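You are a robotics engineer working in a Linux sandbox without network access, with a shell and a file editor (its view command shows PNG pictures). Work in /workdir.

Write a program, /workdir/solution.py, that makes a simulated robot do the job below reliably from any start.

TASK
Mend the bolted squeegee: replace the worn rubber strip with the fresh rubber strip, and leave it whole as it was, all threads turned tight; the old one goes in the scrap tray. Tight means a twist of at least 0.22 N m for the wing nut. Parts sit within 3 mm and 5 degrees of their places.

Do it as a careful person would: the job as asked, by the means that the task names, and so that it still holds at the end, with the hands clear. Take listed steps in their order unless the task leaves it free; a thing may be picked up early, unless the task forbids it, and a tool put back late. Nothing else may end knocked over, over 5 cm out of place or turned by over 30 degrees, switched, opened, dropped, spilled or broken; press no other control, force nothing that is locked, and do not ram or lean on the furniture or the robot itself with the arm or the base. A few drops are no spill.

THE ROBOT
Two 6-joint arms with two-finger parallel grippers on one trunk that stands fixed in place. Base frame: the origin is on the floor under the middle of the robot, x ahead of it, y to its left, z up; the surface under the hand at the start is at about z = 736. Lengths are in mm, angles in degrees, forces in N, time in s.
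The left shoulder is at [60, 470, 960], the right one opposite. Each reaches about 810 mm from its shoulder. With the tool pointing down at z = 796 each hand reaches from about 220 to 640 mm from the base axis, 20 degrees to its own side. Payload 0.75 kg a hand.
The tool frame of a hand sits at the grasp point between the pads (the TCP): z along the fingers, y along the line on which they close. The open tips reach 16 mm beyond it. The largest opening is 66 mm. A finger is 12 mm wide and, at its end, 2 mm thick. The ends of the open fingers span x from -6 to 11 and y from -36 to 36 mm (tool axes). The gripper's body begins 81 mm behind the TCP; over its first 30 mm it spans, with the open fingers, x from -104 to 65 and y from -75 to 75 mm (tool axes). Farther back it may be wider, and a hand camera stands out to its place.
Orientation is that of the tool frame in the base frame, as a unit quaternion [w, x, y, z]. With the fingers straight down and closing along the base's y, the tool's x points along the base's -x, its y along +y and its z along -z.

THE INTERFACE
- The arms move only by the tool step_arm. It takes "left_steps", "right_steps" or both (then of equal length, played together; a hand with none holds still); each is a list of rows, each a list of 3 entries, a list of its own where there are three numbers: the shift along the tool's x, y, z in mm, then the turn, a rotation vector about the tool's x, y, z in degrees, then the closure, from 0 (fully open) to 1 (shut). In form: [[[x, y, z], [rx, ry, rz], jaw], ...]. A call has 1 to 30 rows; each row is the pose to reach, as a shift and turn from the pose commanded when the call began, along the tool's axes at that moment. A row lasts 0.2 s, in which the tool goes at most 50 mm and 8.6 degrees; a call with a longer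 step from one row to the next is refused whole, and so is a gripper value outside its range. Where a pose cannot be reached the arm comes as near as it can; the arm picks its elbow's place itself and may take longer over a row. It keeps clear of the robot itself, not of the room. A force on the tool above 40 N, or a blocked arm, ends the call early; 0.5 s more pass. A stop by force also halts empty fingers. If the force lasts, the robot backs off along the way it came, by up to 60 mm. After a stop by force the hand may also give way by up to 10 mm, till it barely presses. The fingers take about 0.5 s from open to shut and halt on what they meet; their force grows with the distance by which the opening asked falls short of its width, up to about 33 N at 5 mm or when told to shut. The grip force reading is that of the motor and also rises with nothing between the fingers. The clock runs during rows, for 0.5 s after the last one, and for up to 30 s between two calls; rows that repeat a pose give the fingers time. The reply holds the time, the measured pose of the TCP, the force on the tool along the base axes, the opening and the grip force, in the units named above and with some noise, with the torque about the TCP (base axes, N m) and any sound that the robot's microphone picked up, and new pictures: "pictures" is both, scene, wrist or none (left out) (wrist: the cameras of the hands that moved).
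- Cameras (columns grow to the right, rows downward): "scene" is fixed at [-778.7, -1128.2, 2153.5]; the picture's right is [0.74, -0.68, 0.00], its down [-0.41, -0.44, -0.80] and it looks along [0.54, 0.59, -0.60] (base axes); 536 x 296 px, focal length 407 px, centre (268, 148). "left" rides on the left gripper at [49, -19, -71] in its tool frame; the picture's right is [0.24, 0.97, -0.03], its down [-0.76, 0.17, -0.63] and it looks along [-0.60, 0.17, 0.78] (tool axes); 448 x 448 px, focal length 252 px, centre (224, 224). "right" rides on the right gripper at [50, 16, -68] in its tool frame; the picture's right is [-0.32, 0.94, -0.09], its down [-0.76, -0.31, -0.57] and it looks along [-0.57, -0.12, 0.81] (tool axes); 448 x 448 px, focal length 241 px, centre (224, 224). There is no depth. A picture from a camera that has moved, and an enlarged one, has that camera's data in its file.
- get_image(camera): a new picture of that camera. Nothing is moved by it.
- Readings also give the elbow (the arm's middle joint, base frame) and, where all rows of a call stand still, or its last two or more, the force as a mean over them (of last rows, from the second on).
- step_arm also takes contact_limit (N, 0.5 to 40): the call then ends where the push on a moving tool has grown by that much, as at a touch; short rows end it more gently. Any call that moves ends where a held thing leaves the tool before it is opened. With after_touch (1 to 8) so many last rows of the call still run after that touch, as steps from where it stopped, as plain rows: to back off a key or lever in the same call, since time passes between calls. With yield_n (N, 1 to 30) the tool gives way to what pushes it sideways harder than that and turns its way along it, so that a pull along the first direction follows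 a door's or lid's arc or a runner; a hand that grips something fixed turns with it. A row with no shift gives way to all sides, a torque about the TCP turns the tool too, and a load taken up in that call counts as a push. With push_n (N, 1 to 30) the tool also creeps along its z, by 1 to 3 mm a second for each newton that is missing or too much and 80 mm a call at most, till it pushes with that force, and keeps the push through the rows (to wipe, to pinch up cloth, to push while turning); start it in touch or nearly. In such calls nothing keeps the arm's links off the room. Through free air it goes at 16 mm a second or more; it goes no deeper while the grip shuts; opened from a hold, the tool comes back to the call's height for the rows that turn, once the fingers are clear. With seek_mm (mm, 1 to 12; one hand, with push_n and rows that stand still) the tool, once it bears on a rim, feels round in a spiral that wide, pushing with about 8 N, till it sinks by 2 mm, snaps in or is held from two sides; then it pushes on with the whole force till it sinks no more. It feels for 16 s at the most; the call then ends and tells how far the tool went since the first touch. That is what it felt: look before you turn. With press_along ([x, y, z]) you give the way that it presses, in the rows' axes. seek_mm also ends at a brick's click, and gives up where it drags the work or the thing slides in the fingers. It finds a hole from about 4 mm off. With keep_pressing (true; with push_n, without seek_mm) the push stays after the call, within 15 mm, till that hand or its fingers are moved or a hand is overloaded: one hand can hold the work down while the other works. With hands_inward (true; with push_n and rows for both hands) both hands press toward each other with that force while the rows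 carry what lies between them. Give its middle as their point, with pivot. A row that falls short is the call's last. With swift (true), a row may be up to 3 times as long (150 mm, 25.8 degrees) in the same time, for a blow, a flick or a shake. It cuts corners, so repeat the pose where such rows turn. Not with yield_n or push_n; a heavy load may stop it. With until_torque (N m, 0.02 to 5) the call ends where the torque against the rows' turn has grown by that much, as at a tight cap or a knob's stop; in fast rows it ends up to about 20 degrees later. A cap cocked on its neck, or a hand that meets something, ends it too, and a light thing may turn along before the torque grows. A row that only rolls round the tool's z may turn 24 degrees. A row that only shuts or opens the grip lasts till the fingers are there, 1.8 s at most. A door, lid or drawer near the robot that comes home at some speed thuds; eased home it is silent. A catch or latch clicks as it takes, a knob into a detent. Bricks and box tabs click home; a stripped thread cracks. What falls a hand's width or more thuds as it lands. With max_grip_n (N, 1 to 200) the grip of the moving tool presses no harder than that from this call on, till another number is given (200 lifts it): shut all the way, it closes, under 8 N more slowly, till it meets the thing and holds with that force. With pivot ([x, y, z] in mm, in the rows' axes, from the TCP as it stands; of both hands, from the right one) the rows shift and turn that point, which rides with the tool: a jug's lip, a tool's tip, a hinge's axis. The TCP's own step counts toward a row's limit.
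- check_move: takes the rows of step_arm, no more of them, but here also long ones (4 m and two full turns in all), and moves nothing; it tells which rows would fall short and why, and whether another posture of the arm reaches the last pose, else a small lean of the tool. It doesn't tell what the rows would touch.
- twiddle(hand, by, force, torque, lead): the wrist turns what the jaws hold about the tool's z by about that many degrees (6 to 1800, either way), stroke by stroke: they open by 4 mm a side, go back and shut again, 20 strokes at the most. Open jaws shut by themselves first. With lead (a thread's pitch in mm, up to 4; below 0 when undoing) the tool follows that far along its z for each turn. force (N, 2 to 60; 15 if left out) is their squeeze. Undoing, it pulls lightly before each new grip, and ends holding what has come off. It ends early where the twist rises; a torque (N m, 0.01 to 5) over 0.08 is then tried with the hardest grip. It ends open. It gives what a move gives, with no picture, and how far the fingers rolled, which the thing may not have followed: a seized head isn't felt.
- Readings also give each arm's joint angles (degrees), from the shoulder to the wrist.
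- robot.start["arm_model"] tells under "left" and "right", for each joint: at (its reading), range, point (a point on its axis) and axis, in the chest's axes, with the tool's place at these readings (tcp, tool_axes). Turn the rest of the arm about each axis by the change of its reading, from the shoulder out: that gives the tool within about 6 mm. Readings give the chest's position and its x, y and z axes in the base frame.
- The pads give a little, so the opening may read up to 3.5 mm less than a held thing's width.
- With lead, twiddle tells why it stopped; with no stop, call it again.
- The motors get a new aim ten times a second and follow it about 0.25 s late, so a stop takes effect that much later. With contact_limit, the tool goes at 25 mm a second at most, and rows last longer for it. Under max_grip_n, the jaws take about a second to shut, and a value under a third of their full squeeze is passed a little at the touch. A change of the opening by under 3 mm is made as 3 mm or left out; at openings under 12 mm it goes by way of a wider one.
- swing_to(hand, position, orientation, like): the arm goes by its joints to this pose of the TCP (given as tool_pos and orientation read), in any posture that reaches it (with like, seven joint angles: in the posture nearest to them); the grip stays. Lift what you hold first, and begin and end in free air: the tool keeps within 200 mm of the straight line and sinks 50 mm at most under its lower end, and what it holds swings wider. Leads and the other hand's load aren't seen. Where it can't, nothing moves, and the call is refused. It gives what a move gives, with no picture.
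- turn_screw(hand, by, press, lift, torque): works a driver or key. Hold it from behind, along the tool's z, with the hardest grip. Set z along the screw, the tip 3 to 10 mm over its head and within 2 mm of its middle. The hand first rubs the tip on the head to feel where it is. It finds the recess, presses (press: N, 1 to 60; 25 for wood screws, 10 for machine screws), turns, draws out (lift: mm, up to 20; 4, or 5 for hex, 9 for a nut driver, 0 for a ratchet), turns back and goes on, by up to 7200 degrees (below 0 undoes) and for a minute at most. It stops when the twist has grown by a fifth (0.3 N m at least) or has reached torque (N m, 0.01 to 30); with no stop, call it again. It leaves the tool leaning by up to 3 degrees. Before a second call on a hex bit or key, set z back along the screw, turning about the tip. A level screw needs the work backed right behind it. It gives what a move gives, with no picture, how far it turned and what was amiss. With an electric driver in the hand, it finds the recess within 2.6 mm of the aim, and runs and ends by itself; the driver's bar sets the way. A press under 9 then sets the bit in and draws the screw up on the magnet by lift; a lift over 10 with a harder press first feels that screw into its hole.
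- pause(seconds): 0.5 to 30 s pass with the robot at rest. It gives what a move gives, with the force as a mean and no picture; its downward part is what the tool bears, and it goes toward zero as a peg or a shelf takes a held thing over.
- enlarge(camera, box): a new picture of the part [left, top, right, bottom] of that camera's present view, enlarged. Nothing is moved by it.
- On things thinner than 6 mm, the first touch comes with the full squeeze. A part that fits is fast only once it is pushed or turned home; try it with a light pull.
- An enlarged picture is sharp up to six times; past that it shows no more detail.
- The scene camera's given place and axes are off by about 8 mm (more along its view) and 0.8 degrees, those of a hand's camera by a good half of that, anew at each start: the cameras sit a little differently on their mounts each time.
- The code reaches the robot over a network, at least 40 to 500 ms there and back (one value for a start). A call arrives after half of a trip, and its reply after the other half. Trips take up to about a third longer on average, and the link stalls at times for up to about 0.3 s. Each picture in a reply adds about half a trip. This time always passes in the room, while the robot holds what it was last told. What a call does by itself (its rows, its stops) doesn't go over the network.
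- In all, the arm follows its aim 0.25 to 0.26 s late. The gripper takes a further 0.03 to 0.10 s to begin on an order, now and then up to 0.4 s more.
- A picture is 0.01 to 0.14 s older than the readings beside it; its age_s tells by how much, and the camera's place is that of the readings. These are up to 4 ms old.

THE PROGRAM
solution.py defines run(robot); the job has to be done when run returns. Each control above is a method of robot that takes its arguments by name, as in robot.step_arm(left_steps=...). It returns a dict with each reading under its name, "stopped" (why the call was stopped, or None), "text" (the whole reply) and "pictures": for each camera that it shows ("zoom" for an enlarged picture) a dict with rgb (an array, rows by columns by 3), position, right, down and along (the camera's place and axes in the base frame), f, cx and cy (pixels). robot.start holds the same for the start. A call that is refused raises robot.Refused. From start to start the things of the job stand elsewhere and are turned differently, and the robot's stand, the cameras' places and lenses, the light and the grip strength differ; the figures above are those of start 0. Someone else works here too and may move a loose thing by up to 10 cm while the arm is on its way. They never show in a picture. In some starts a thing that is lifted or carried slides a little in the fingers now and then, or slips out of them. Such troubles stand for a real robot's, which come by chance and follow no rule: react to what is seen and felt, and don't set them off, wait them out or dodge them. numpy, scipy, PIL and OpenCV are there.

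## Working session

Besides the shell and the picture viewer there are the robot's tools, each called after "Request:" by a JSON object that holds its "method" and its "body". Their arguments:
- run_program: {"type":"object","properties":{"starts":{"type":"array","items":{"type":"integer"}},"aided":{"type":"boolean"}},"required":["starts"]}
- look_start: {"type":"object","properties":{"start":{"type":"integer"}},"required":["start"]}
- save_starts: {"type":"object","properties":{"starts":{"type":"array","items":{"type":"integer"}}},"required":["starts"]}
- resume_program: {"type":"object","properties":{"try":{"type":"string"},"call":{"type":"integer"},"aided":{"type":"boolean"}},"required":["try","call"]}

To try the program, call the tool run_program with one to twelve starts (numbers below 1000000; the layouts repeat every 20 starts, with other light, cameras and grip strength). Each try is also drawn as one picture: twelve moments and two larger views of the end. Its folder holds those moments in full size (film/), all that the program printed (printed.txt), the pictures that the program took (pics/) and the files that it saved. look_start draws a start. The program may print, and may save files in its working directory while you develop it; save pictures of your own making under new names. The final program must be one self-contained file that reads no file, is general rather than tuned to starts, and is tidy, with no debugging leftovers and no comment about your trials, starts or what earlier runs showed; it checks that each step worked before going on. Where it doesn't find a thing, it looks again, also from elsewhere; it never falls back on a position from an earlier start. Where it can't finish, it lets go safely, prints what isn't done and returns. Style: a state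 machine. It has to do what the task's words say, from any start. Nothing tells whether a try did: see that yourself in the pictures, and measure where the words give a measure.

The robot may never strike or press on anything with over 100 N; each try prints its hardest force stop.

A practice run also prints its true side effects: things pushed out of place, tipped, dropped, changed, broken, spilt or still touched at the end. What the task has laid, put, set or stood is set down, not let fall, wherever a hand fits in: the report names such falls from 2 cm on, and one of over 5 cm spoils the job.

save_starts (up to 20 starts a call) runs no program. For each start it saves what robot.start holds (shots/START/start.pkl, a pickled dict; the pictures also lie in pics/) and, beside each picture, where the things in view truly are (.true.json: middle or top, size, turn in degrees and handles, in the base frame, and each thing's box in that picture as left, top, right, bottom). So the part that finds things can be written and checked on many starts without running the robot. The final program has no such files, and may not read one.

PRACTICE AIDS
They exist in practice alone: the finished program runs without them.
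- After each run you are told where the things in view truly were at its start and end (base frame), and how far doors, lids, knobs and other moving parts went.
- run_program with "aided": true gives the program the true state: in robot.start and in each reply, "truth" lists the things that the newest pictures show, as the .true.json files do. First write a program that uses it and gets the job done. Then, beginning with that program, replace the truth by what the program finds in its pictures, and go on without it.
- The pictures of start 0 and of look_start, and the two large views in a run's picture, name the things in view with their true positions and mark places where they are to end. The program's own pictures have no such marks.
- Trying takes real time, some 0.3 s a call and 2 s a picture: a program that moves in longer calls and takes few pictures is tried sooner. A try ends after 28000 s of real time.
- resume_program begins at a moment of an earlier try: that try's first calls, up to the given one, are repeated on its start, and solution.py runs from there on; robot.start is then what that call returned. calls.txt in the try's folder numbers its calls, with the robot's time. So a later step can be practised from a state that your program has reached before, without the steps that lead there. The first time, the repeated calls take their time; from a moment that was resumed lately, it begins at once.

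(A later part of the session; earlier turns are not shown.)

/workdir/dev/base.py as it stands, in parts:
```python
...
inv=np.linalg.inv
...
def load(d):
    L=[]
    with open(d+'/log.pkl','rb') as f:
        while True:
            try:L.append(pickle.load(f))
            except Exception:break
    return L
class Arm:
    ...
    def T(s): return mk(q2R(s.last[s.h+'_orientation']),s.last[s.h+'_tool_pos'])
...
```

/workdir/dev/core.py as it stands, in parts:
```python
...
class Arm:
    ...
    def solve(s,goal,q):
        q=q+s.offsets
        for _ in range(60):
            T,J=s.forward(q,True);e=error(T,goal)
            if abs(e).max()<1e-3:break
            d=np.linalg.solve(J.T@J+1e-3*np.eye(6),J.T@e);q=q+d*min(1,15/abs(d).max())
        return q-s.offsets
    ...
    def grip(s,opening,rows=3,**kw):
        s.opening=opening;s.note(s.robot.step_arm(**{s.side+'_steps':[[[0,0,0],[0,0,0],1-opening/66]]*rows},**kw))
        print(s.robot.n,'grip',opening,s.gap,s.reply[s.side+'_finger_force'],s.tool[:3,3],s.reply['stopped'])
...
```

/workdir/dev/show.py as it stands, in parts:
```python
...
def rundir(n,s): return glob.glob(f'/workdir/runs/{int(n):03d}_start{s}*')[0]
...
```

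View /workdir/pics/m.png

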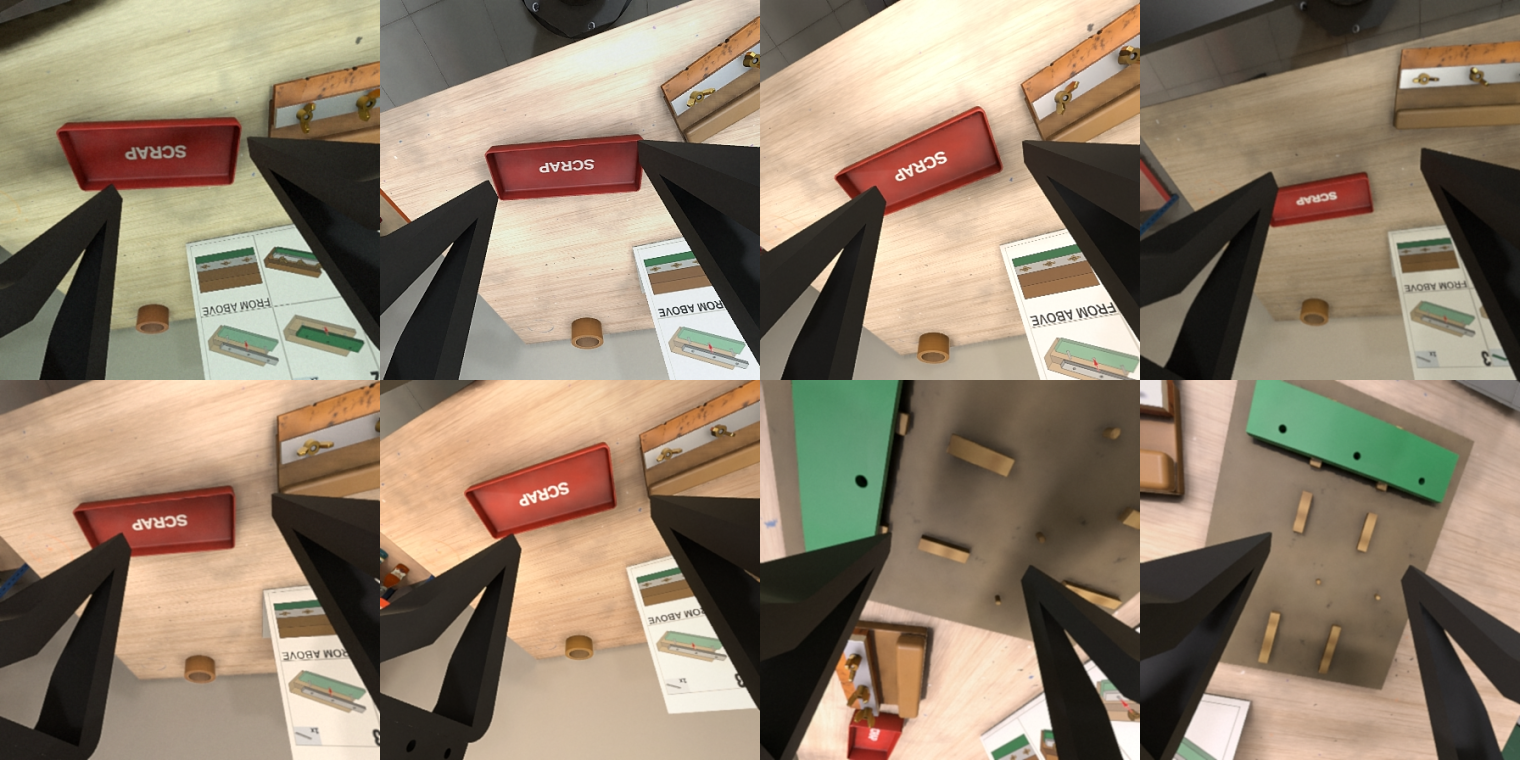

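```bash
cd /workdir && python3 - <<'EOF'
import sys; sys.path.insert(0,'/workdir/dev')
from show import *
L=load(rundir(9,0));print([k for k in L[0][2]]);print({k:v for k,v in L[28][2].items() if k not in('text','pictures','truth')});print(L[0][2]['text'][-900:])
EOF
cd dev && OMP_NUM_THREADS=1 timeout 500 python3 t7.py
```

```text
['stopped', 'text', 't', 'left_tool_pos', 'left_orientation', 'left_ft_force', 'left_wrist_torque', 'left_finger_gap', 'left_finger_force', 'left_joint angles', 'left_elbow', 'right_tool_pos', 'right_orientation', 'right_ft_force', 'right_wrist_torque', 'right_finger_gap', 'right_finger_force', 'right_joint angles', 'right_elbow', 'chest position', 'chest axes', 'truth', 'pictures', 'arm_model']
{'stopped': None, 't': 29.2, 'left_tool_pos': [381.9, 242.2, 783.0], 'left_orientation': [0.011, 0.944, -0.329, -0.005], 'left_ft_force': [1.6, -2.9, 0.0], 'left_wrist_torque': [0.23, -0.04, -0.11], 'left_finger_gap': 31.8, 'left_finger_force': 32.3, 'left_joint angles': [34.6, 26.9, 0.0, 109.7, 2.0, 43.5, 174.7], 'left_elbow': [215.0, 363.0, 1201.1], 'left hand out of reach, approached as far as the arm can': 'row 10 (row 10: joint 6 at its end (1 is at the shoulder); short by 2.0 mm and 6.0 degrees)', 'right_tool_pos': [250.2, -449.6, 996.8], 'right_orientation': [-0.009, 0.001, 1.0, -0.002], 'right_ft_force': [9.7, 1.4, 3.6], 'right_wrist_torque': [-0.09, 0.24, 0.0], 'right_finger_gap': 65.9, 'right_finger_force': 0.1, 'right_joint angles': [6.2, -30.4, 0.0, 130.5, -0.1, 81.0, 6.2], 'right_elbow': [-39.9, -480.8, 1249.1], "left joints allow a turn about the tool's z of": [350.0, 0.0], 'chest position': [0.0, -0.0, 960.1], 'chest axes': [[1.0, 0.0, 0.0], [0.0, 1.0, 0.0], [0.0, 0.0, 1.0]]}
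t: 0.0
left_tool_pos: [377.3, 343.4, 1075.2]
left_orientation: [-0.005, 0.001, 1.0, 0.002]
left_ft_force: [-0.3, 0.3, -0.4]
left_wrist_torque: [-0.02, 0.02, 0.04]
left_finger_gap: 65.9
left_finger_force: 0.0
left_joint angles: [21.8, -2.9, 0.0, 90.6, -0.1, 93.1, 21.6]
left_elbow: [100.9, 454.1, 1262.9]
right_tool_pos: [287.1, -32.6, 952.0]
right_orientation: [-0.005, -0.001, 1.0, -0.007]
right_ft_force: [-0.3, -0.2, 0.3]
right_wrist_torque: [0.02, -0.04, 0.01]
right_finger_gap: 65.9
right_finger_force: 0.0
right_joint angles: [62.5, 29.3, 0.0, 68.5, 0.1, 83.1, 62.4]
right_elbow: [151.9, -294.0, 1191.8]
chest position: [0.0, -0.0, 960.1]
chest axes: [[1.0, -0.0005, 0.0], [0.0005, 1.0, 0.0], [0.0, 0.0, 1.0]]
bad 0 44 0.518796992481203
med 0.146 q 0.87 t=9.15(0.31) hx=0.03(0.05) hy=69.92(0.16) hr=3.71(0.01) k0=-0.02(0.15) k1=0.71(0.37) k2=3.72(0.67) k3=3.81(0.89) k4=3.32(0.91)
med 0.188 q 0.79 w=155.53(0.26) l=120.39(0.22) bt=10.72(0.35) b0=-49.83(0.24) b1=-10.75(0.24) by=35.43(0.10) bz=19.31(0.38) c0=87.80(0.62) c1=140.76(0.74) cy=35.67(0.15) cz=18.46(0.61) rw=4.35(0.06)
```

```bash
mkdir -p /workdir/src && cd /workdir/src && cat > 1_shapes.py <<'EOF'
"""Mend the bolted squeegee: swap the worn rubber strip for the fresh one.

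The left hand undoes the wing nuts, lays them and the clamp bar on the parts
board, and passes the worn strip to the right hand, which lays it in the scrap
tray. The left hand then fits the fresh strip, the bar and the nuts.

Things are found by fitting their outlines to the hand cameras' pictures.
Lengths are in mm, angles in degrees; poses are 4 x 4 matrices.
"""
from itertools import product

import cv2
import numpy as np
from numpy.linalg import inv, norm
from scipy.ndimage import gaussian_filter1d
from scipy.optimize import least_squares
from scipy.spatial import ConvexHull
from scipy.spatial.transform import Rotation


class Setback(Exception):
    """A step did not work out as its check demands."""


# ---------------------------------------------------------------- geometry

def rot(vector):
    return Rotation.from_rotvec(vector, degrees=True).as_matrix()


def rotvec(pose):
    return Rotation.from_matrix(pose[:3, :3]).as_rotvec(degrees=True)


def frame(place=(0, 0, 0), turn=(0, 0, 0)):
    pose = np.eye(4)
    pose[:3, :3], pose[:3, 3] = rot(turn), place
    return pose


def up(height):
    return frame((0, 0, height))


def spin(angle):
    return frame(turn=(0, 0, angle))


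def apply(pose, points):
    return np.asarray(points, float) @ pose[:3, :3].T + pose[:3, 3]


def unit(vectors):
    return vectors / np.maximum(norm(vectors, axis=-1, keepdims=True), 1e-12)


def wrap(angle, period=360):
    return (angle + period / 2) % period - period / 2


def heading(pose):
    return np.degrees(np.arctan2(pose[1, 0], pose[0, 0]))


def tilt(pose):
    return np.degrees(np.arccos(np.clip(pose[2, 2], -1, 1)))


def level(pose):
    return frame(pose[:3, 3], (0, 0, heading(pose)))


def error(pose, goal):
    """Shift and turn from pose to goal, along the base axes."""
    return np.r_[goal[:3, 3] - pose[:3, 3], rotvec(goal @ inv(pose))]


def over(pose, place, yaw=0, pitch=0):
    """Pose of a tool that points down at a place in the given frame."""
    return pose @ frame(place, (0, 0, yaw)) @ frame(turn=(0, 180 + pitch, 0))


# ------------------------------------------------------------------ shapes

TABLE, BOARD, REST, WOOD, WORN, FRESH, STEEL, BRASS, RED, FINGER, HOLE, BLIND = range(12)
COLOURS = [(215, 195, 160), (140, 120, 95), (200, 160, 110), (160, 108, 62), (235, 140, 45), (60, 160, 100),
           (195, 195, 198), (185, 140, 45), (170, 40, 35), (35, 35, 35), (30, 30, 30), (0, 0, 0)]


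class Solid:
    """A convex body of one stuff. The outline of a traced one is sought in pictures."""

    def __init__(self, points, stuff, traced=True):
        self.points, self.stuff, self.traced = np.asarray(points, float), stuff, traced
        self.middle = self.points.mean(0)
        self.radius = norm(self.points - self.middle, axis=1).max()
        hull = ConvexHull(self.points)
        planes = hull.equations
        self.planes = planes[np.unique(planes.round(4) + 0., axis=0, return_index=True)[1]]
        bent = (planes[:, None, :3] * planes[hull.neighbors, :3]).sum(2) < .99999
        face, corner = np.nonzero(bent & (hull.neighbors > np.arange(len(planes))[:, None]))
        self.ends = self.points[hull.simplices[face[:, None], (corner[:, None] + [1, 2]) % 3]]
        self.sides = planes[np.c_[face, hull.neighbors[face, corner]]]

    def outline(self, eye, spacing):
        """Points along the outline as seen from the eye, and its outward normals there."""
        facing = self.sides @ np.r_[eye, 1] > 0
        ends = self.ends[facing[:, 0] != facing[:, 1]]
        if not len(ends):
            return np.zeros((0, 3)), np.zeros((0, 3))
        span = norm(unit(ends[:, 0] - eye) - unit(ends[:, 1] - eye), axis=1) / spacing
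        total = np.r_[0, np.cumsum(span)]
        at = np.linspace(0, total[-1], max(int(total[-1]), 14), endpoint=False) + .01
        edge = np.clip(np.searchsorted(total, at) - 1, 0, len(span) - 1)
        along = ends[edge, 1] - ends[edge, 0]
        points = ends[edge, 0] + along * ((at - total[edge]) / span[edge])[:, None]
        normals = unit(np.cross(points - eye, along))
        return points, normals * np.sign(((points - self.middle) * normals).sum(1))[:, None]

    def hit(self, eye, rays):
        """Distance along each ray to the solid; infinite where it misses."""
        to = self.middle - eye
        close = to @ to - (rays @ to) ** 2 < self.radius ** 2
        depth = np.full(len(rays), np.inf)
        if close.any():
            rate = rays[close] @ self.planes[:, :3].T + 1e-12
            at = -(self.planes @ np.r_[eye, 1]) / rate
            enter, leave = np.where(rate < 0, at, -np.inf).max(1), np.where(rate > 0, at, np.inf).min(1)
            depth[close] = np.where((enter < leave) & (enter > 0), enter, np.inf)
        return depth


def block(xs, ys, zs, stuff, rounding=0., traced=True):
    ball = unit(np.array([p for p in product(range(3), repeat=3) if max(p) == 2], float)) if rounding else np.ones((1, 3))
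    corners = zip(product(xs, ys, zs), product((-1, 1), repeat=3))
    return Solid(np.vstack([corner + rounding * (ball - 1) * signs for corner, signs in corners]), stuff, traced)


def lathe(y, rings, stuff, traced=True):
    angles = np.linspace(0, 2 * np.pi, 24, endpoint=False)
    return Solid([(r * np.cos(a), y + r * np.sin(a), z) for r, z in rings for a in angles], stuff, traced)


def disc(y, z, radius, stuff):
    return lathe(y, [(radius, z - .03), (radius, z + .03)], stuff)


def moved(solids, pose=np.eye(4), scale=1.):
    return [Solid(apply(pose, solid.points * scale), solid.stuff, solid.traced) for solid in solids]


# Sizes before scaling. Each part's origin is the middle of its (middle) hole on its underside;
# the squeegee's is on the table under the middle stud, with x toward its grip.
STUDS = (70, 0, -70)
STRIP_SEAT, BAR_SEAT, NUT_SEAT, THREAD_TOP, STUD_TOP = 12, 21, 29, 36.2, 40
BOARD_TOP, REST_TOP = 10.5, 19.5
WING_SPAN, HUB_WIDTH, PITCH = 34.1, 14.2, 1.


def handle_shape():
    return [block((-16, 76), (-100, 100), (0, 12), WOOD, 2), block((44.5, 76), (-100, 100), (4, 30), WOOD, 5.5)] + \
        [lathe(y, [(3, 12), (3, STUD_TOP - 1), (2, STUD_TOP)], BLIND, False) for y in STUDS]


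def strip_shape(stuff, droop=0.):
    solids = [block((-36, 12), (-34, 34), (0, 9), stuff), disc(0, 9, 3.7, HOLE)]
    for side in (-1, 1):
        hinge = frame((0, 33 * side, 4.5))
        end = [block((-36, 12), (32 * side, 100 * side), (0, 9), stuff), disc(70 * side, 9, 3.7, HOLE)]
        solids += moved(end, hinge @ frame(turn=(-droop * side, 0, 0)) @ inv(hinge))
    return solids


def bar_shape():
    """The bar's sides mirror the room, so only its top is traced."""
    return [block((-12, 12), (-100, 100), (7.95, 8), STEEL)] + [disc(y, 8, 3.7, HOLE) for y in STUDS]


def nut_shape():
    wing = ((5.2, 11.6), (11.4, 20.5), (WING_SPAN / 2, 19.5), (16.5, 10.9), (7, 1.2))
    return [lathe(0, [(HUB_WIDTH / 2, 0), (HUB_WIDTH / 2, 12)], BRASS), disc(0, 12, 3.36, HOLE), disc(0, 0, 3.36, HOLE)] + \
        [Solid([(x, side * y, z) for y, z in wing for x in (-1.95, 1.95)], BRASS) for side in (-1, 1)]


def nut_room():
    """The room that a nut may take up, whichever way its wings stand."""
    return [lathe(0, [(8, -1), (18, 10), (18, 23)], BLIND, False)]


def board_shape():
    rests = [block(xs, (y - 4.3, y + 4.3), (BOARD_TOP, REST_TOP), REST) for xs in ((-50, -11), (88, 141)) for y in (-35.5, 35.5)]
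    return [block((-155, 155), (-120, 120), (0, BOARD_TOP), BOARD)] + rests


def tray_shape(width=96.):
    return [block((-width / 2, width / 2), (-120.5, 120.5), (0, 29), RED, 2.5)]


def finger_shape(gap, stuff=BLIND):
    blade = ((16, (-.35, 9.6), (-.5, 1.1)), (-30, (-16.85, 18.5), (4.1, 21.8)))
    root = ((-28, (-18, 23), (2, 26)), (-65, (-32, 27), (3, 40)))
    return [Solid([(x, side * (gap / 2 + y), z) for z, xs, ys in cuts for x in xs for y in ys], kind, kind != BLIND)
            for side in (-1, 1) for cuts, kind in ((blade, stuff), (root, BLIND))]


EOF
cat > 2_vision.py <<'EOF'
# ------------------------------------------------------------------ vision

def tint(rgb):
    """Colour on log scales, so that differences do not depend on the light."""
    r, g, b = np.moveaxis(np.log(np.asarray(rgb, np.float32) + 12), -1, 0)
    return np.stack([r - g, (r + g) / 2 - b, (r + g + b) / 6], -1)


TINTS = tint(COLOURS)


def camera_pose(picture):
    axes = np.array([picture["right"], picture["down"], picture["along"]]).T
    return frame(picture["position"], rotvec(axes))


def cast(bodies, rays):
    """Depth and stuff that rays from the origin meet among bodies, given as (solids, pose)."""
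    depth, stuff = np.full(len(rays), 1e6), np.full(len(rays), TABLE)
    for solids, pose in bodies:
        eye, local = inv(pose)[:3, 3], rays @ pose[:3, :3]
        for solid in solids:
            at = solid.hit(eye, local)
            nearer = at < depth
            depth[nearer], stuff[nearer] = at[nearer], solid.stuff
    return depth, stuff


class View:
    """A picture, the pose of its camera, and the fingers that stand in it."""

    def __init__(self, picture, eye, fingers=()):
        self.rgb = picture["rgb"].astype(np.float32)
        self.tint = tint(self.rgb)
        self.focal, self.centre = picture["f"], np.array([picture["cx"], picture["cy"]]) - .5
        self.size = np.array(self.rgb.shape[1::-1])
        self.eye, self.fingers = eye, list(fingers)

    def pixel(self, points):
        return points[..., :2] / np.maximum(points[..., 2:], 1e-3) * self.focal + self.centre

    def ray(self, pixels):
        return unit(np.c_[(pixels - self.centre) / self.focal, np.ones(len(pixels))])

    def shows(self, pixels):
        return (pixels > 3).all(-1) & (pixels < self.size - 4).all(-1)

    def edges(self, solids, pose, others, margin):
        """The visible outline: its points, pixels and normals, and the stuff inside and outside."""
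        bodies = [(shape, inv(self.eye) @ place) for shape, place in [(solids, pose), *others, *self.fingers]]
        seen = bodies[0][1]
        outlines = [(*solid.outline(inv(seen)[:3, 3], 4 / self.focal), solid.stuff) for solid in solids if solid.traced]
        rows = np.vstack([np.c_[points, normals, np.full(len(points), stuff)] for points, normals, stuff in outlines])
        rows = rows[self.shows(self.pixel(apply(seen, rows[:, :3])))]
        points, own = apply(seen, rows[:, :3]), rows[:, 6].astype(int)
        pixels, normals = self.pixel(points), unit((rows[:, 3:6] @ seen[:3, :3].T)[:, :2])
        probes = np.vstack([pixels + step * normals for step in (-.3, 1, margin, -margin)])
        depth, stuff = (found.reshape(4, -1) for found in cast(bodies, self.ray(probes)))
        ok = (stuff[0] == own) & (depth[0] > norm(points, axis=1) - 4) & (stuff[1] != own) & (stuff != BLIND).all(0)
        return rows[ok, :3], pixels[ok], normals[ok], own[ok], stuff[1, ok]

    @staticmethod
    def slopes(image, pixels, normals, steps, blur):
        """How the image changes along each normal."""
        line = pixels[:, None] + normals[:, None] * steps[:, None]
        aside = normals[:, None, ::-1] * [1.3, -1.3]
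        cuts = [cv2.remap(image, (line + side * aside).astype(np.float32), None, cv2.INTER_LINEAR,
                          borderMode=cv2.BORDER_REPLICATE) for side in (-1, 0, 1)]
        return gaussian_filter1d(np.mean(cuts, axis=0), blur, axis=1, order=1)

    def match(self, pixels, normals, inner, outer, reach):
        """Where the expected change of colour lies along each normal, and how clear it is."""
        blur = max(.8, reach / 5)
        steps = np.arange(-reach - int(2 * blur) - 2, reach + int(2 * blur) + 3)
        change = TINTS[outer] - TINTS[inner]
        change[inner == HOLE], change[outer == HOLE] = (0, 0, .3), (0, 0, -.3)
        slope = self.slopes(self.tint, pixels, normals, steps, blur) * 2.5 * np.hypot(blur, .8)
        agreed = np.maximum((slope * unit(change)[:, None]).sum(2), 0)
        score = agreed ** 2 / (norm(slope, axis=2) + 1e-6) / norm(change, axis=1)[:, None]
        best = np.argmax(np.sqrt(score) * np.exp(-.5 * (steps / reach) ** 2) * (abs(steps) <= reach), axis=1)
        each = np.arange(len(pixels))
        weight = np.clip(score[each, best] / .3, 0, 1) * (abs(steps[best]) < reach)
        if reach <= 4:
            score = norm(self.slopes(self.rgb, pixels, normals, steps, .8), axis=2)
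            best = np.argmax(score * (abs(steps - steps[best, None]) <= 1), axis=1)
        best = best.clip(1, len(steps) - 2)
        before, peak, after = (score[each, best + k] for k in (-1, 0, 1))
        fine = np.clip((before - after) / np.minimum(2 * (before - 2 * peak + after), -1e-9), -.7, .7)
        return pixels + normals * (steps[best] + fine)[:, None], weight

    def search(self, solids, pose, span, cell):
        """Likely poses of a shape that lies as in the given pose, but shifted up to span and turned."""
        def grid(half):
            steps = np.arange(-int(half / cell), int(half / cell) + 1) * cell
            return np.stack([*np.meshgrid(steps, steps), np.zeros((len(steps),) * 2)], -1)

        points = np.vstack([apply(pose, solid.points) for solid in solids])
        middle = (points.min(0) + points.max(0)) / 2
        plane = grid(norm((points - middle)[:, :2], axis=1).max() + 4 * cell)
        rays = unit(plane.reshape(-1, 3) - (0, 0, 3000))
        stuff = cast([(solids, frame(-middle - (0, 0, 3000)) @ pose)], rays)[1].reshape(plane.shape[:2])
        mask = cv2.dilate(np.float32(stuff != TABLE), np.ones((7, 7))) * (stuff != BLIND)
        pattern = (TINTS[stuff] - TINTS[stuff][mask > 0].mean(0)) * mask[..., None]

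        plane = grid(span + plane.max()) + middle
        seen = apply(inv(self.eye), plane)
        pixels = self.pixel(seen)
        hidden = cast([(shape, inv(self.eye) @ place) for shape, place in self.fingers], unit(seen.reshape(-1, 3)))[1]
        shown = self.shows(pixels) & (hidden != BLIND).reshape(plane.shape[:2])
        if shown.sum() < mask.sum() / 2:
            return []
        top = cv2.remap(cv2.GaussianBlur(self.tint, (0, 0), 1), pixels.astype(np.float32), None, cv2.INTER_LINEAR)
        top = (top - np.median(top[shown], axis=0)) * shown[..., None]
        layers = np.dstack([top, (top ** 2).sum(2)])

        found = []
        for angle in range(0, 360, 10):
            turn = cv2.getRotationMatrix2D(((len(mask) - 1) / 2,) * 2, -angle, 1)
            kernel, window = (cv2.warpAffine(image, turn, mask.shape) for image in (pattern, mask))
            common = sum(cv2.filter2D(top[..., k], -1, kernel[..., k]) for k in range(3))
            sums = cv2.filter2D(layers, -1, window)
            score = 2 * common / (sums[..., 3] - (sums[..., :3] ** 2).sum(2) / window.sum() + (kernel ** 2).sum())
            for peak in np.argwhere((score == cv2.dilate(score, np.ones((9, 9)))) & (score > .25)):
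                found.append((score[tuple(peak)], plane[tuple(peak)], angle))
        kept = []
        for _, place, angle in sorted(found, key=lambda peak: -peak[0]):
            if len(kept) < 6 and all(norm(place - p) > 6 * cell or abs(wrap(angle - a)) > 25 for p, a in kept):
                kept.append((place, angle))
        return [frame(place, (0, 0, angle)) @ frame(-middle) @ pose for place, angle in kept]


def fit(views, solids, guess, spread, others=(), reaches=(16, 10, 6, 4, 3)):
    """Pose at which a shape's outline lies on the pictures' edges, and the share of it that does.

    spread tells how far the guess may be off, along and about the shape's own axes.
    """
    pose, prior, share = guess, np.diag(np.array(spread, float) ** -2), 0.
    for reach in reaches:
        found = []
        for view in views:
            points, pixels, normals, inner, outer = view.edges(solids, pose, others, min(reach, 6))
            if len(points) >= 10:
                found.append((view, points, normals, *view.match(pixels, normals, inner, outer, reach)))
        if not found:
            return guess, 0.
        for tolerance in np.geomspace(reach * .6, max(.6, reach / 6), 5):
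            drift = inv(guess) @ pose
            curve, pull, good = prior.copy(), -prior @ np.r_[drift[:3, 3], rotvec(drift)], []
            for view, points, normals, pixels, weight in found:
                seen = inv(view.eye) @ pose
                local = apply(seen, points)
                miss = ((pixels - view.pixel(local)) * normals).sum(1)
                rate = np.c_[normals, -(normals * local[:, :2]).sum(1) / local[:, 2]] * view.focal / local[:, 2:] @ seen[:3, :3]
                rate = np.c_[rate, np.radians(np.cross(points, rate))]
                trust = weight / (1 + (miss / tolerance) ** 2) ** 2 / tolerance / 4
                curve += rate.T @ (rate * trust[:, None])
                pull += rate.T @ (trust * miss)
                good.append((weight > .3) & (abs(miss) < 1.2))
            step = np.linalg.solve(curve, pull)
            pose, share = pose @ frame(step[:3], step[3:]), np.concatenate(good).mean()
    return pose, share


def best_fit(views, solids, guesses, *settings):
    return max((fit(views, solids, guess, *settings) for guess in guesses), key=lambda found: found[1], default=(None, 0.))


EOF
cd /workdir && cat src/1_shapes.py src/2_vision.py > dev/main.py && cat > dev/t13.py <<'EOF'
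import sys; sys.path.insert(0,'/workdir/dev')
from show import pickle,time,mont
from main import *
import json
np.set_printoptions(precision=1,suppress=True,linewidth=200)
SQ=handle_shape()+moved(strip_shape(WORN),up(12))+moved(bar_shape(),up(21))+sum((moved(nut_room(),frame((0,y,29))) for y in STUDS),[])
BD=board_shape()+moved(strip_shape(FRESH,3.7),frame((-93,0,19.5)))
for s in range(int(sys.argv[1]),20,2):
    d=pickle.load(open(f'shots/{s}/start.pkl','rb'));T={}
    for c in('scene','left','right'):
        for x in json.load(open(f'shots/{s}/pics/000_{c}.true.json'))['things']: T[x['name']]=x
    out=[]
    for side,name,so in(('left','clamp bar',SQ),('left','squeegee parts board',BD),('right','scrap tray',tray_shape())):
        w,x,y,z=d[side+'_orientation'];tool=frame(d[side+'_tool_pos'],Rotation.from_quat([x,y,z,w]).as_rotvec(degrees=True))
        v=View(d['pictures'][side],camera_pose(d['pictures'][side]),[(finger_shape(66),tool)]);t=time.time()
        G=v.search(so,frame((400,250 if side=='left' else -150,738)),300,4);t1=time.time()-t
        R=[fit([v],so,g,(15,15,15,3,3,6),(),(12,8,5,3)) for g in G]
        if not R or name not in T: out.append('none');continue
        k=int(np.argmax([r[1] for r in R]));P=R[k][0]
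        out.append(f"{k} {[round(float(r[1]),2) for r in R][:4]} d={norm(P[:2,3]-T[name]['centre'][:2]):.0f} a={wrap(heading(P)-T[name]['yaw']-90):.0f}")
    print(s,' | '.join(out),round(t1,1),round(time.time()-t,1))
EOF
export OMP_NUM_THREADS=1; python3 dev/t13.py 0 > /tmp/a & python3 dev/t13.py 1 >/tmp/b; wait; sort -n /tmp/a /tmp/b
```

```text
0 0 [0.93, 0.53] d=10 a=-2 | 0 [0.96, 0.46, 0.16, 0.22] d=13 a=-1 | 1 [0.81, 0.83, 0.24, 0.24] d=16 a=-179 0.5 0.6
1 0 [0.89, 0.3, 0.52, 0.16] d=19 a=-1 | 0 [0.8, 0.37, 0.24, 0.18] d=28 a=-1 | 3 [0.49, 0.51, 0.9, 0.92] d=21 a=178 0.5 0.6
2 0 [0.97, 0.56, 0.09, 0.24] d=13 a=0 | 0 [0.84, 0.36, 0.21, 0.16] d=9 a=1 | 0 [0.89, 0.81, 0.09, 0.11] d=5 a=0 0.5 0.6
3 none | 0 [0.95, 0.46, 0.12, 0.15] d=16 a=1 | 0 [0.9, 0.9, 0.75, 0.73] d=5 a=-2 0.5 0.6
4 none | 0 [0.91, 0.44, 0.1, 0.2] d=25 a=-5 | 1 [0.97, 0.97, 0.07, 0.09] d=1 a=177 0.5 0.6
5 0 [1.0, 0.71, 0.41, 0.46] d=4 a=-4 | 0 [0.87, 0.49, 0.14, 0.16] d=14 a=-4 | 4 [0.1, 0.08, 0.97, 0.97] d=11 a=-1 0.5 0.6
6 0 [0.88, 0.55, 0.34, 0.3] d=21 a=-6 | 2 [0.89, 0.29, 0.9, 0.09] d=41 a=-4 | 3 [0.08, 0.07, 0.92, 0.95] d=18 a=-174 0.5 0.6
7 0 [0.96, 0.62, 0.26, 0.23] d=8 a=-2 | 1 [0.35, 0.79, 0.19, 0.2] d=29 a=-2 | 5 [0.98, 0.95, 0.13, 0.12] d=18 a=1 0.5 0.6
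8 0 [0.99, 0.64, 0.31, 0.54] d=7 a=4 | 0 [0.32, 0.19, 0.1, 0.14] d=227 a=-176 | 0 [1.0, 1.0, 0.1, 0.13] d=15 a=1 0.5 0.5
9 0 [0.73] d=11 a=2 | 3 [0.59, 0.13, 0.69, 0.97] d=212 a=-178 | 0 [1.0, 1.0, 0.8, 0.82] d=39 a=3 0.5 0.6
10 0 [0.86, 0.28] d=14 a=-5 | 0 [0.93, 0.52, 0.09, 0.13] d=14 a=-4 | 1 [0.97, 1.0, 0.22, 0.22] d=18 a=178 0.5 0.6
11 0 [0.96, 0.4, 0.51, 0.38] d=13 a=-1 | 0 [0.84, 0.33, 0.2, 0.15] d=16 a=-1 | 0 [0.94, 0.92, 0.91, 0.87] d=22 a=-1 0.5 0.6
12 0 [0.92, 0.69, 0.31, 0.54] d=12 a=-1 | 0 [0.92, 0.51, 0.16, 0.21] d=8 a=-1 | 0 [0.97, 0.97, 0.07, 0.08] d=25 a=1 0.5 0.6
13 0 [0.97, 0.55, 0.22, 0.22] d=19 a=0 | 0 [0.81, 0.33, 0.24, 0.19] d=27 a=-0 | 2 [0.96, 0.97, 0.98, 0.98] d=38 a=3 0.5 0.5
14 0 [0.91, 0.63, 0.62, 0.53] d=22 a=5 | 1 [0.39, 0.85, 0.31, 0.06] d=7 a=4 | 1 [0.96, 0.99, 0.64, 0.63] d=21 a=179 0.5 0.5
15 0 [0.9, 0.59, 0.49, 0.52] d=8 a=-1 | 0 [0.86, 0.32, 0.16, 0.18] d=16 a=-0 | 1 [0.63, 0.94, 0.08, 0.14] d=15 a=-175 0.5 0.6
16 0 [0.95, 0.55, 0.2, 0.09] d=38 a=-3 | 3 [0.29, 0.36, 0.22, 0.57] d=16 a=-2 | 0 [0.97, 0.97, 0.12, 0.14] d=13 a=3 0.5 0.5
17 0 [0.93] d=30 a=-2 | 0 [0.89, 0.35, 0.15, 0.19] d=15 a=-3 | 0 [0.97, 0.96, 0.62, 0.64] d=9 a=-178 0.5 0.5
18 0 [1.0, 0.37, 0.28, 0.22] d=17 a=-2 | 0 [0.94, 0.36, 0.12, 0.16] d=20 a=-2 | 3 [0.96, 0.96, 0.96, 0.97] d=8 a=180 0.5 0.5
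19 0 [0.76, 0.73, 0.34, 0.37] d=33 a=4 | 0 [0.9, 0.33, 0.18, 0.19] d=49 a=3 | 2 [0.13, 0.12, 0.67, 0.66] d=30 a=3 0.5 0.5
```

```bash
cd /workdir/src && cat > 3_arm.py <<'EOF'
# -------------------------------------------------------------------- arms

JOINTS = [0, 1, 3, 4, 5, 6]                             # the moving joints among the seven readings
STIFFNESS = np.array([4.6, 4.6, 4., 2.4, 2.4, .22])     # N m for each degree that a joint trails
OPEN, TIPS = 66., 16.                                   # widest opening; fingertips beyond the TCP


class Arm:
    """One arm with its camera. It aims beyond each goal by what friction holds back."""

    def __init__(self, robot, side):
        self.robot, self.side = robot, side
        model, chest = robot.start["arm_model"][side], np.array(robot.start["chest position"])
        self.home, self.limits = np.array(model["at"])[JOINTS], np.array(model["range"])[JOINTS]
        self.points, self.axes = np.array(model["point"])[JOINTS] + chest, unit(np.array(model["axis"])[JOINTS])
        self.tool_at_home = frame(model["tcp"] + chest, rotvec(np.transpose(model["tool_axes"])))
        self.camera = inv(self.tool_at_home) @ camera_pose(robot.start["pictures"][side])
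        self.offsets = np.zeros(6)
        self.opening = OPEN
        self.note(robot.start)
        self.command = self.pose

    def forward(self, angles):
        """The tool's pose at these joint angles, and how it changes with each."""
        pose, axes, points = np.eye(4), [], []
        for axis, point, turn in zip(self.axes, self.points, rot(self.axes * (angles - self.home)[:, None])):
            axes.append(pose[:3, :3] @ axis)
            points.append(apply(pose, point))
            pose = pose @ np.vstack([np.c_[turn, point - turn @ point], [0, 0, 0, 1]])
        pose = pose @ self.tool_at_home
        return pose, np.hstack([np.radians(np.cross(axes, pose[:3, 3] - points)), axes]).T

    def solve(self, goal, angles):
        """Joint readings, near the given ones, at which the tool truly stands at the goal."""
        for _ in range(60):
            pose, rates = self.forward(angles + self.offsets)
            miss = error(pose, goal)
            if abs(miss).max() < 1e-3:
                return angles
            step = np.linalg.solve(rates.T @ rates + 1e-3 * np.eye(6), rates.T @ miss)
            angles = angles + step * min(1, 15 / abs(step).max())
        raise Setback(f"the {self.side} hand cannot reach its goal")

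    def path(self, goal, step):
        """Joint angles along the straight way to the goal; the wrist rolls the way its range allows."""
        shift = goal[:3, 3] - self.pose[:3, 3]
        normal = np.cross(self.pose[:3, 2], goal[:3, 2])
        lean = unit(normal) * np.degrees(np.arctan2(norm(normal), self.pose[:3, 2] @ goal[:3, 2]))
        shares = np.linspace(0, 1, int(max(norm(shift) / step, norm(lean) / 6)) + 2)[1:]
        path = [self.angles]
        for share in shares:
            pose = frame(turn=lean * share) @ self.pose
            pose[:3, 3] = self.pose[:3, 3] + shift * share
            path.append(self.solve(pose, path[-1]))
        path = np.array(path)
        path[1:, 5] += shares * (wrap(path[-1, 5] - heading(inv(pose) @ goal)) - path[-1, 5])
        return path

    def wrist(self, goal):
        """The last joint's angle at the goal. It falls as the tool rolls about its z."""
        return self.path(goal, 100)[-1, 5]

    def note(self, reply):
        def read(name):
            return np.array(reply[f"{self.side}_{name}"], float)

        tool = frame(read("tool_pos"), Rotation.from_quat(np.roll(read("orientation"), -1)).as_rotvec(degrees=True))
        angles = read("joint angles")[JOINTS]
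        pose, rates = self.forward(angles)
        self.angles = angles + np.linalg.solve(rates.T @ rates + .3 * np.eye(6), rates.T @ error(pose, tool))
        self.gap, self.twist = float(read("finger_gap")), -float(read("wrist_torque") @ tool[:3, 2])
        self.correct(self.offsets)

    def correct(self, offsets):
        """Takes the joints to stand this far from their readings."""
        self.offsets = offsets
        self.pose, self.rates = self.forward(self.angles + offsets)

    def lead(self, angles, way):
        """How far the command has to run ahead of joints that move up (1) or down (-1), or rest (0)."""
        stretch = norm(self.forward(angles)[0][:2, 3] - self.points[0, :2]) / 1000 - .24
        rising = np.array([.12, .2 - 1.8 * stretch, .15, .12, .2, .2])
        falling = np.array([-.12, -1.3 - 5.5 * stretch, -.75, -.12, -.2, -.2])
        return (rising + falling) / 2 + way * (rising - falling) / 2

    def rest(self):
        """Commands the arm to where it stands, so that the commanded pose is known again."""
        angles = np.clip(self.angles + self.lead(self.angles, 0), *(self.limits + (1, -1)).T)
        pose = self.forward(angles)[0]
        try:
            self.note(self.robot.swing_to(
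                hand=self.side, position=pose[:3, 3].tolist(), like=np.insert(angles, 2, 0).tolist(),
                orientation=np.roll(Rotation.from_matrix(pose[:3, :3]).as_quat(), 1).tolist()))
            self.command = pose
        except self.robot.Refused:
            self.command = self.forward(self.angles)[0]

    def play(self, rows, **options):
        """One call, of rows given as (pose relative to the commanded one, opening)."""
        steps = [[pose[:3, 3].round(4).tolist(), rotvec(pose).round(4).tolist(), 1 - opening / OPEN] for pose, opening in rows]
        reply = self.robot.step_arm(**{f"{self.side}_steps": steps}, **options)
        self.note(reply)
        self.command, self.opening = self.command @ rows[-1][0], rows[-1][1]
        trouble = reply["stopped"] or next((f"{key}: {reply[key]}" for key in reply if "out of reach" in key), None)
        if trouble:
            self.rest()
            raise Setback(trouble)

    def aim(self, commands):
        """Commands these joint angles one after the other."""
        poses = [self.command]
        for angles in commands:
            last = poses[-1]
            change = inv(last) @ self.forward(angles)[0]
            count = int(max(norm(change[:3, 3]) / 48, norm(rotvec(change)) / 8.3)) + 1
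            poses += [last @ frame(change[:3, 3] * k / count, rotvec(change) * k / count) for k in range(1, count + 1)]
        for first in range(1, len(poses), 20):
            self.play([(inv(self.command) @ pose, self.opening) for pose in poses[first:first + 20]])

    def move(self, goal, step=25.):
        path = self.path(goal, step)
        ways = np.clip(np.diff(path, axis=0) * (len(path) - 1) / .15, -1, 1)
        commands = [angles + self.lead(angles, way) for angles, way in zip(path[1:], ways)]
        self.aim(commands + commands[-1:])

    def rise(self, height, step=10.):
        self.move(up(height) @ self.pose, step)

    def settle(self, goal, across=.4, height=1., lean=1., yaw=.5):
        """Nudges the fewest joints that will do until the tool is this near the goal."""
        allowed = np.array([across, across, height, lean, lean, yaw])
        boost = np.zeros(6)
        for _ in range(10):
            miss, rates = error(self.pose, goal) / allowed, self.rates / allowed[:, None]
            if max(norm(miss[:2]), *abs(miss[2:])) < 1:
                return
            steps = [np.linalg.lstsq(rates * used, miss, rcond=None)[0] * used for used in product((0, 1), repeat=6)][1:]
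            step = min(steps, key=lambda s: norm(miss - rates @ s) ** 2 + norm(.09 * rates[:, s != 0]) ** 2)
            way, wanted = np.sign(step), self.angles + step
            command = wanted + self.lead(self.angles, way) + boost
            self.aim([command + way * .3, command - way * [.12, .25, .25, .15, .2, .2]])
            boost += .5 * abs(way) * np.clip(wanted - self.angles, -.4, .4)

    def grip(self, opening, force=200):
        self.play([(np.eye(4), min(opening, OPEN))] * 3, max_grip_n=force)

    def roll(self, angle, step=23.5):
        parts = int(abs(angle) / 179.99) + 1
        for _ in range(parts):
            angles = np.linspace(0, angle / parts, int(abs(angle) / parts / step) + 2)[1:]
            self.play([(spin(a), self.opening) for a in angles])

    def press(self, force):
        """Bears straight down with about this force."""
        give = np.degrees(self.rates[2]) * -force / 1000 / STIFFNESS * [0, 1, 1, 0, 0, 0]
        self.aim([self.angles + self.lead(self.angles, np.sign(give)) + give] * 2)

    def wound_up(self):
        """The twist about the tool's z, as told by how far the wrist trails its command."""
        angles = self.solve(self.command, self.angles - self.offsets) + self.offsets
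        return (self.angles - angles)[5] * STIFFNESS[5]

    def look(self):
        picture = self.robot.get_image(camera=self.side)["pictures"][self.side]
        return View(picture, self.pose @ self.camera, [(finger_shape(self.gap), self.pose)])

    def zoom(self, view, point, half):
        centre = np.clip(view.pixel(apply(inv(view.eye), point)), half, view.size - half).astype(int)
        reply = self.robot.enlarge(camera=self.side, box=np.r_[centre - half, centre + half].tolist())
        return View(reply["pictures"]["zoom"], view.eye, view.fingers)

    def find_camera(self):
        """Measures where the camera sits on the hand, from the open fingers' outline."""
        view, shape, spread = self.look(), finger_shape(OPEN, FINGER), (3, 3, 3, .3, .3, .3)
        view.fingers = []
        guesses = [self.pose @ frame((x, y, 0)) for x in (-6, 0, 6) for y in (-5, 5)]
        pose = best_fit([view], shape, guesses, spread, (), (25, 14, 8, 4, 3))[0]
        pose[:3, :3] = self.pose[:3, :3]
        views = [view] + [self.zoom(view, apply(pose, (2, y, 4)), 56) for y in (-36, 36)]
        pose, share = fit(views, shape, pose, spread, (), (12, 6, 4, 3))
        if share > .5:
            self.camera = inv(pose) @ view.eye
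        return share > .5


EOF
```

```text
(no output)
```

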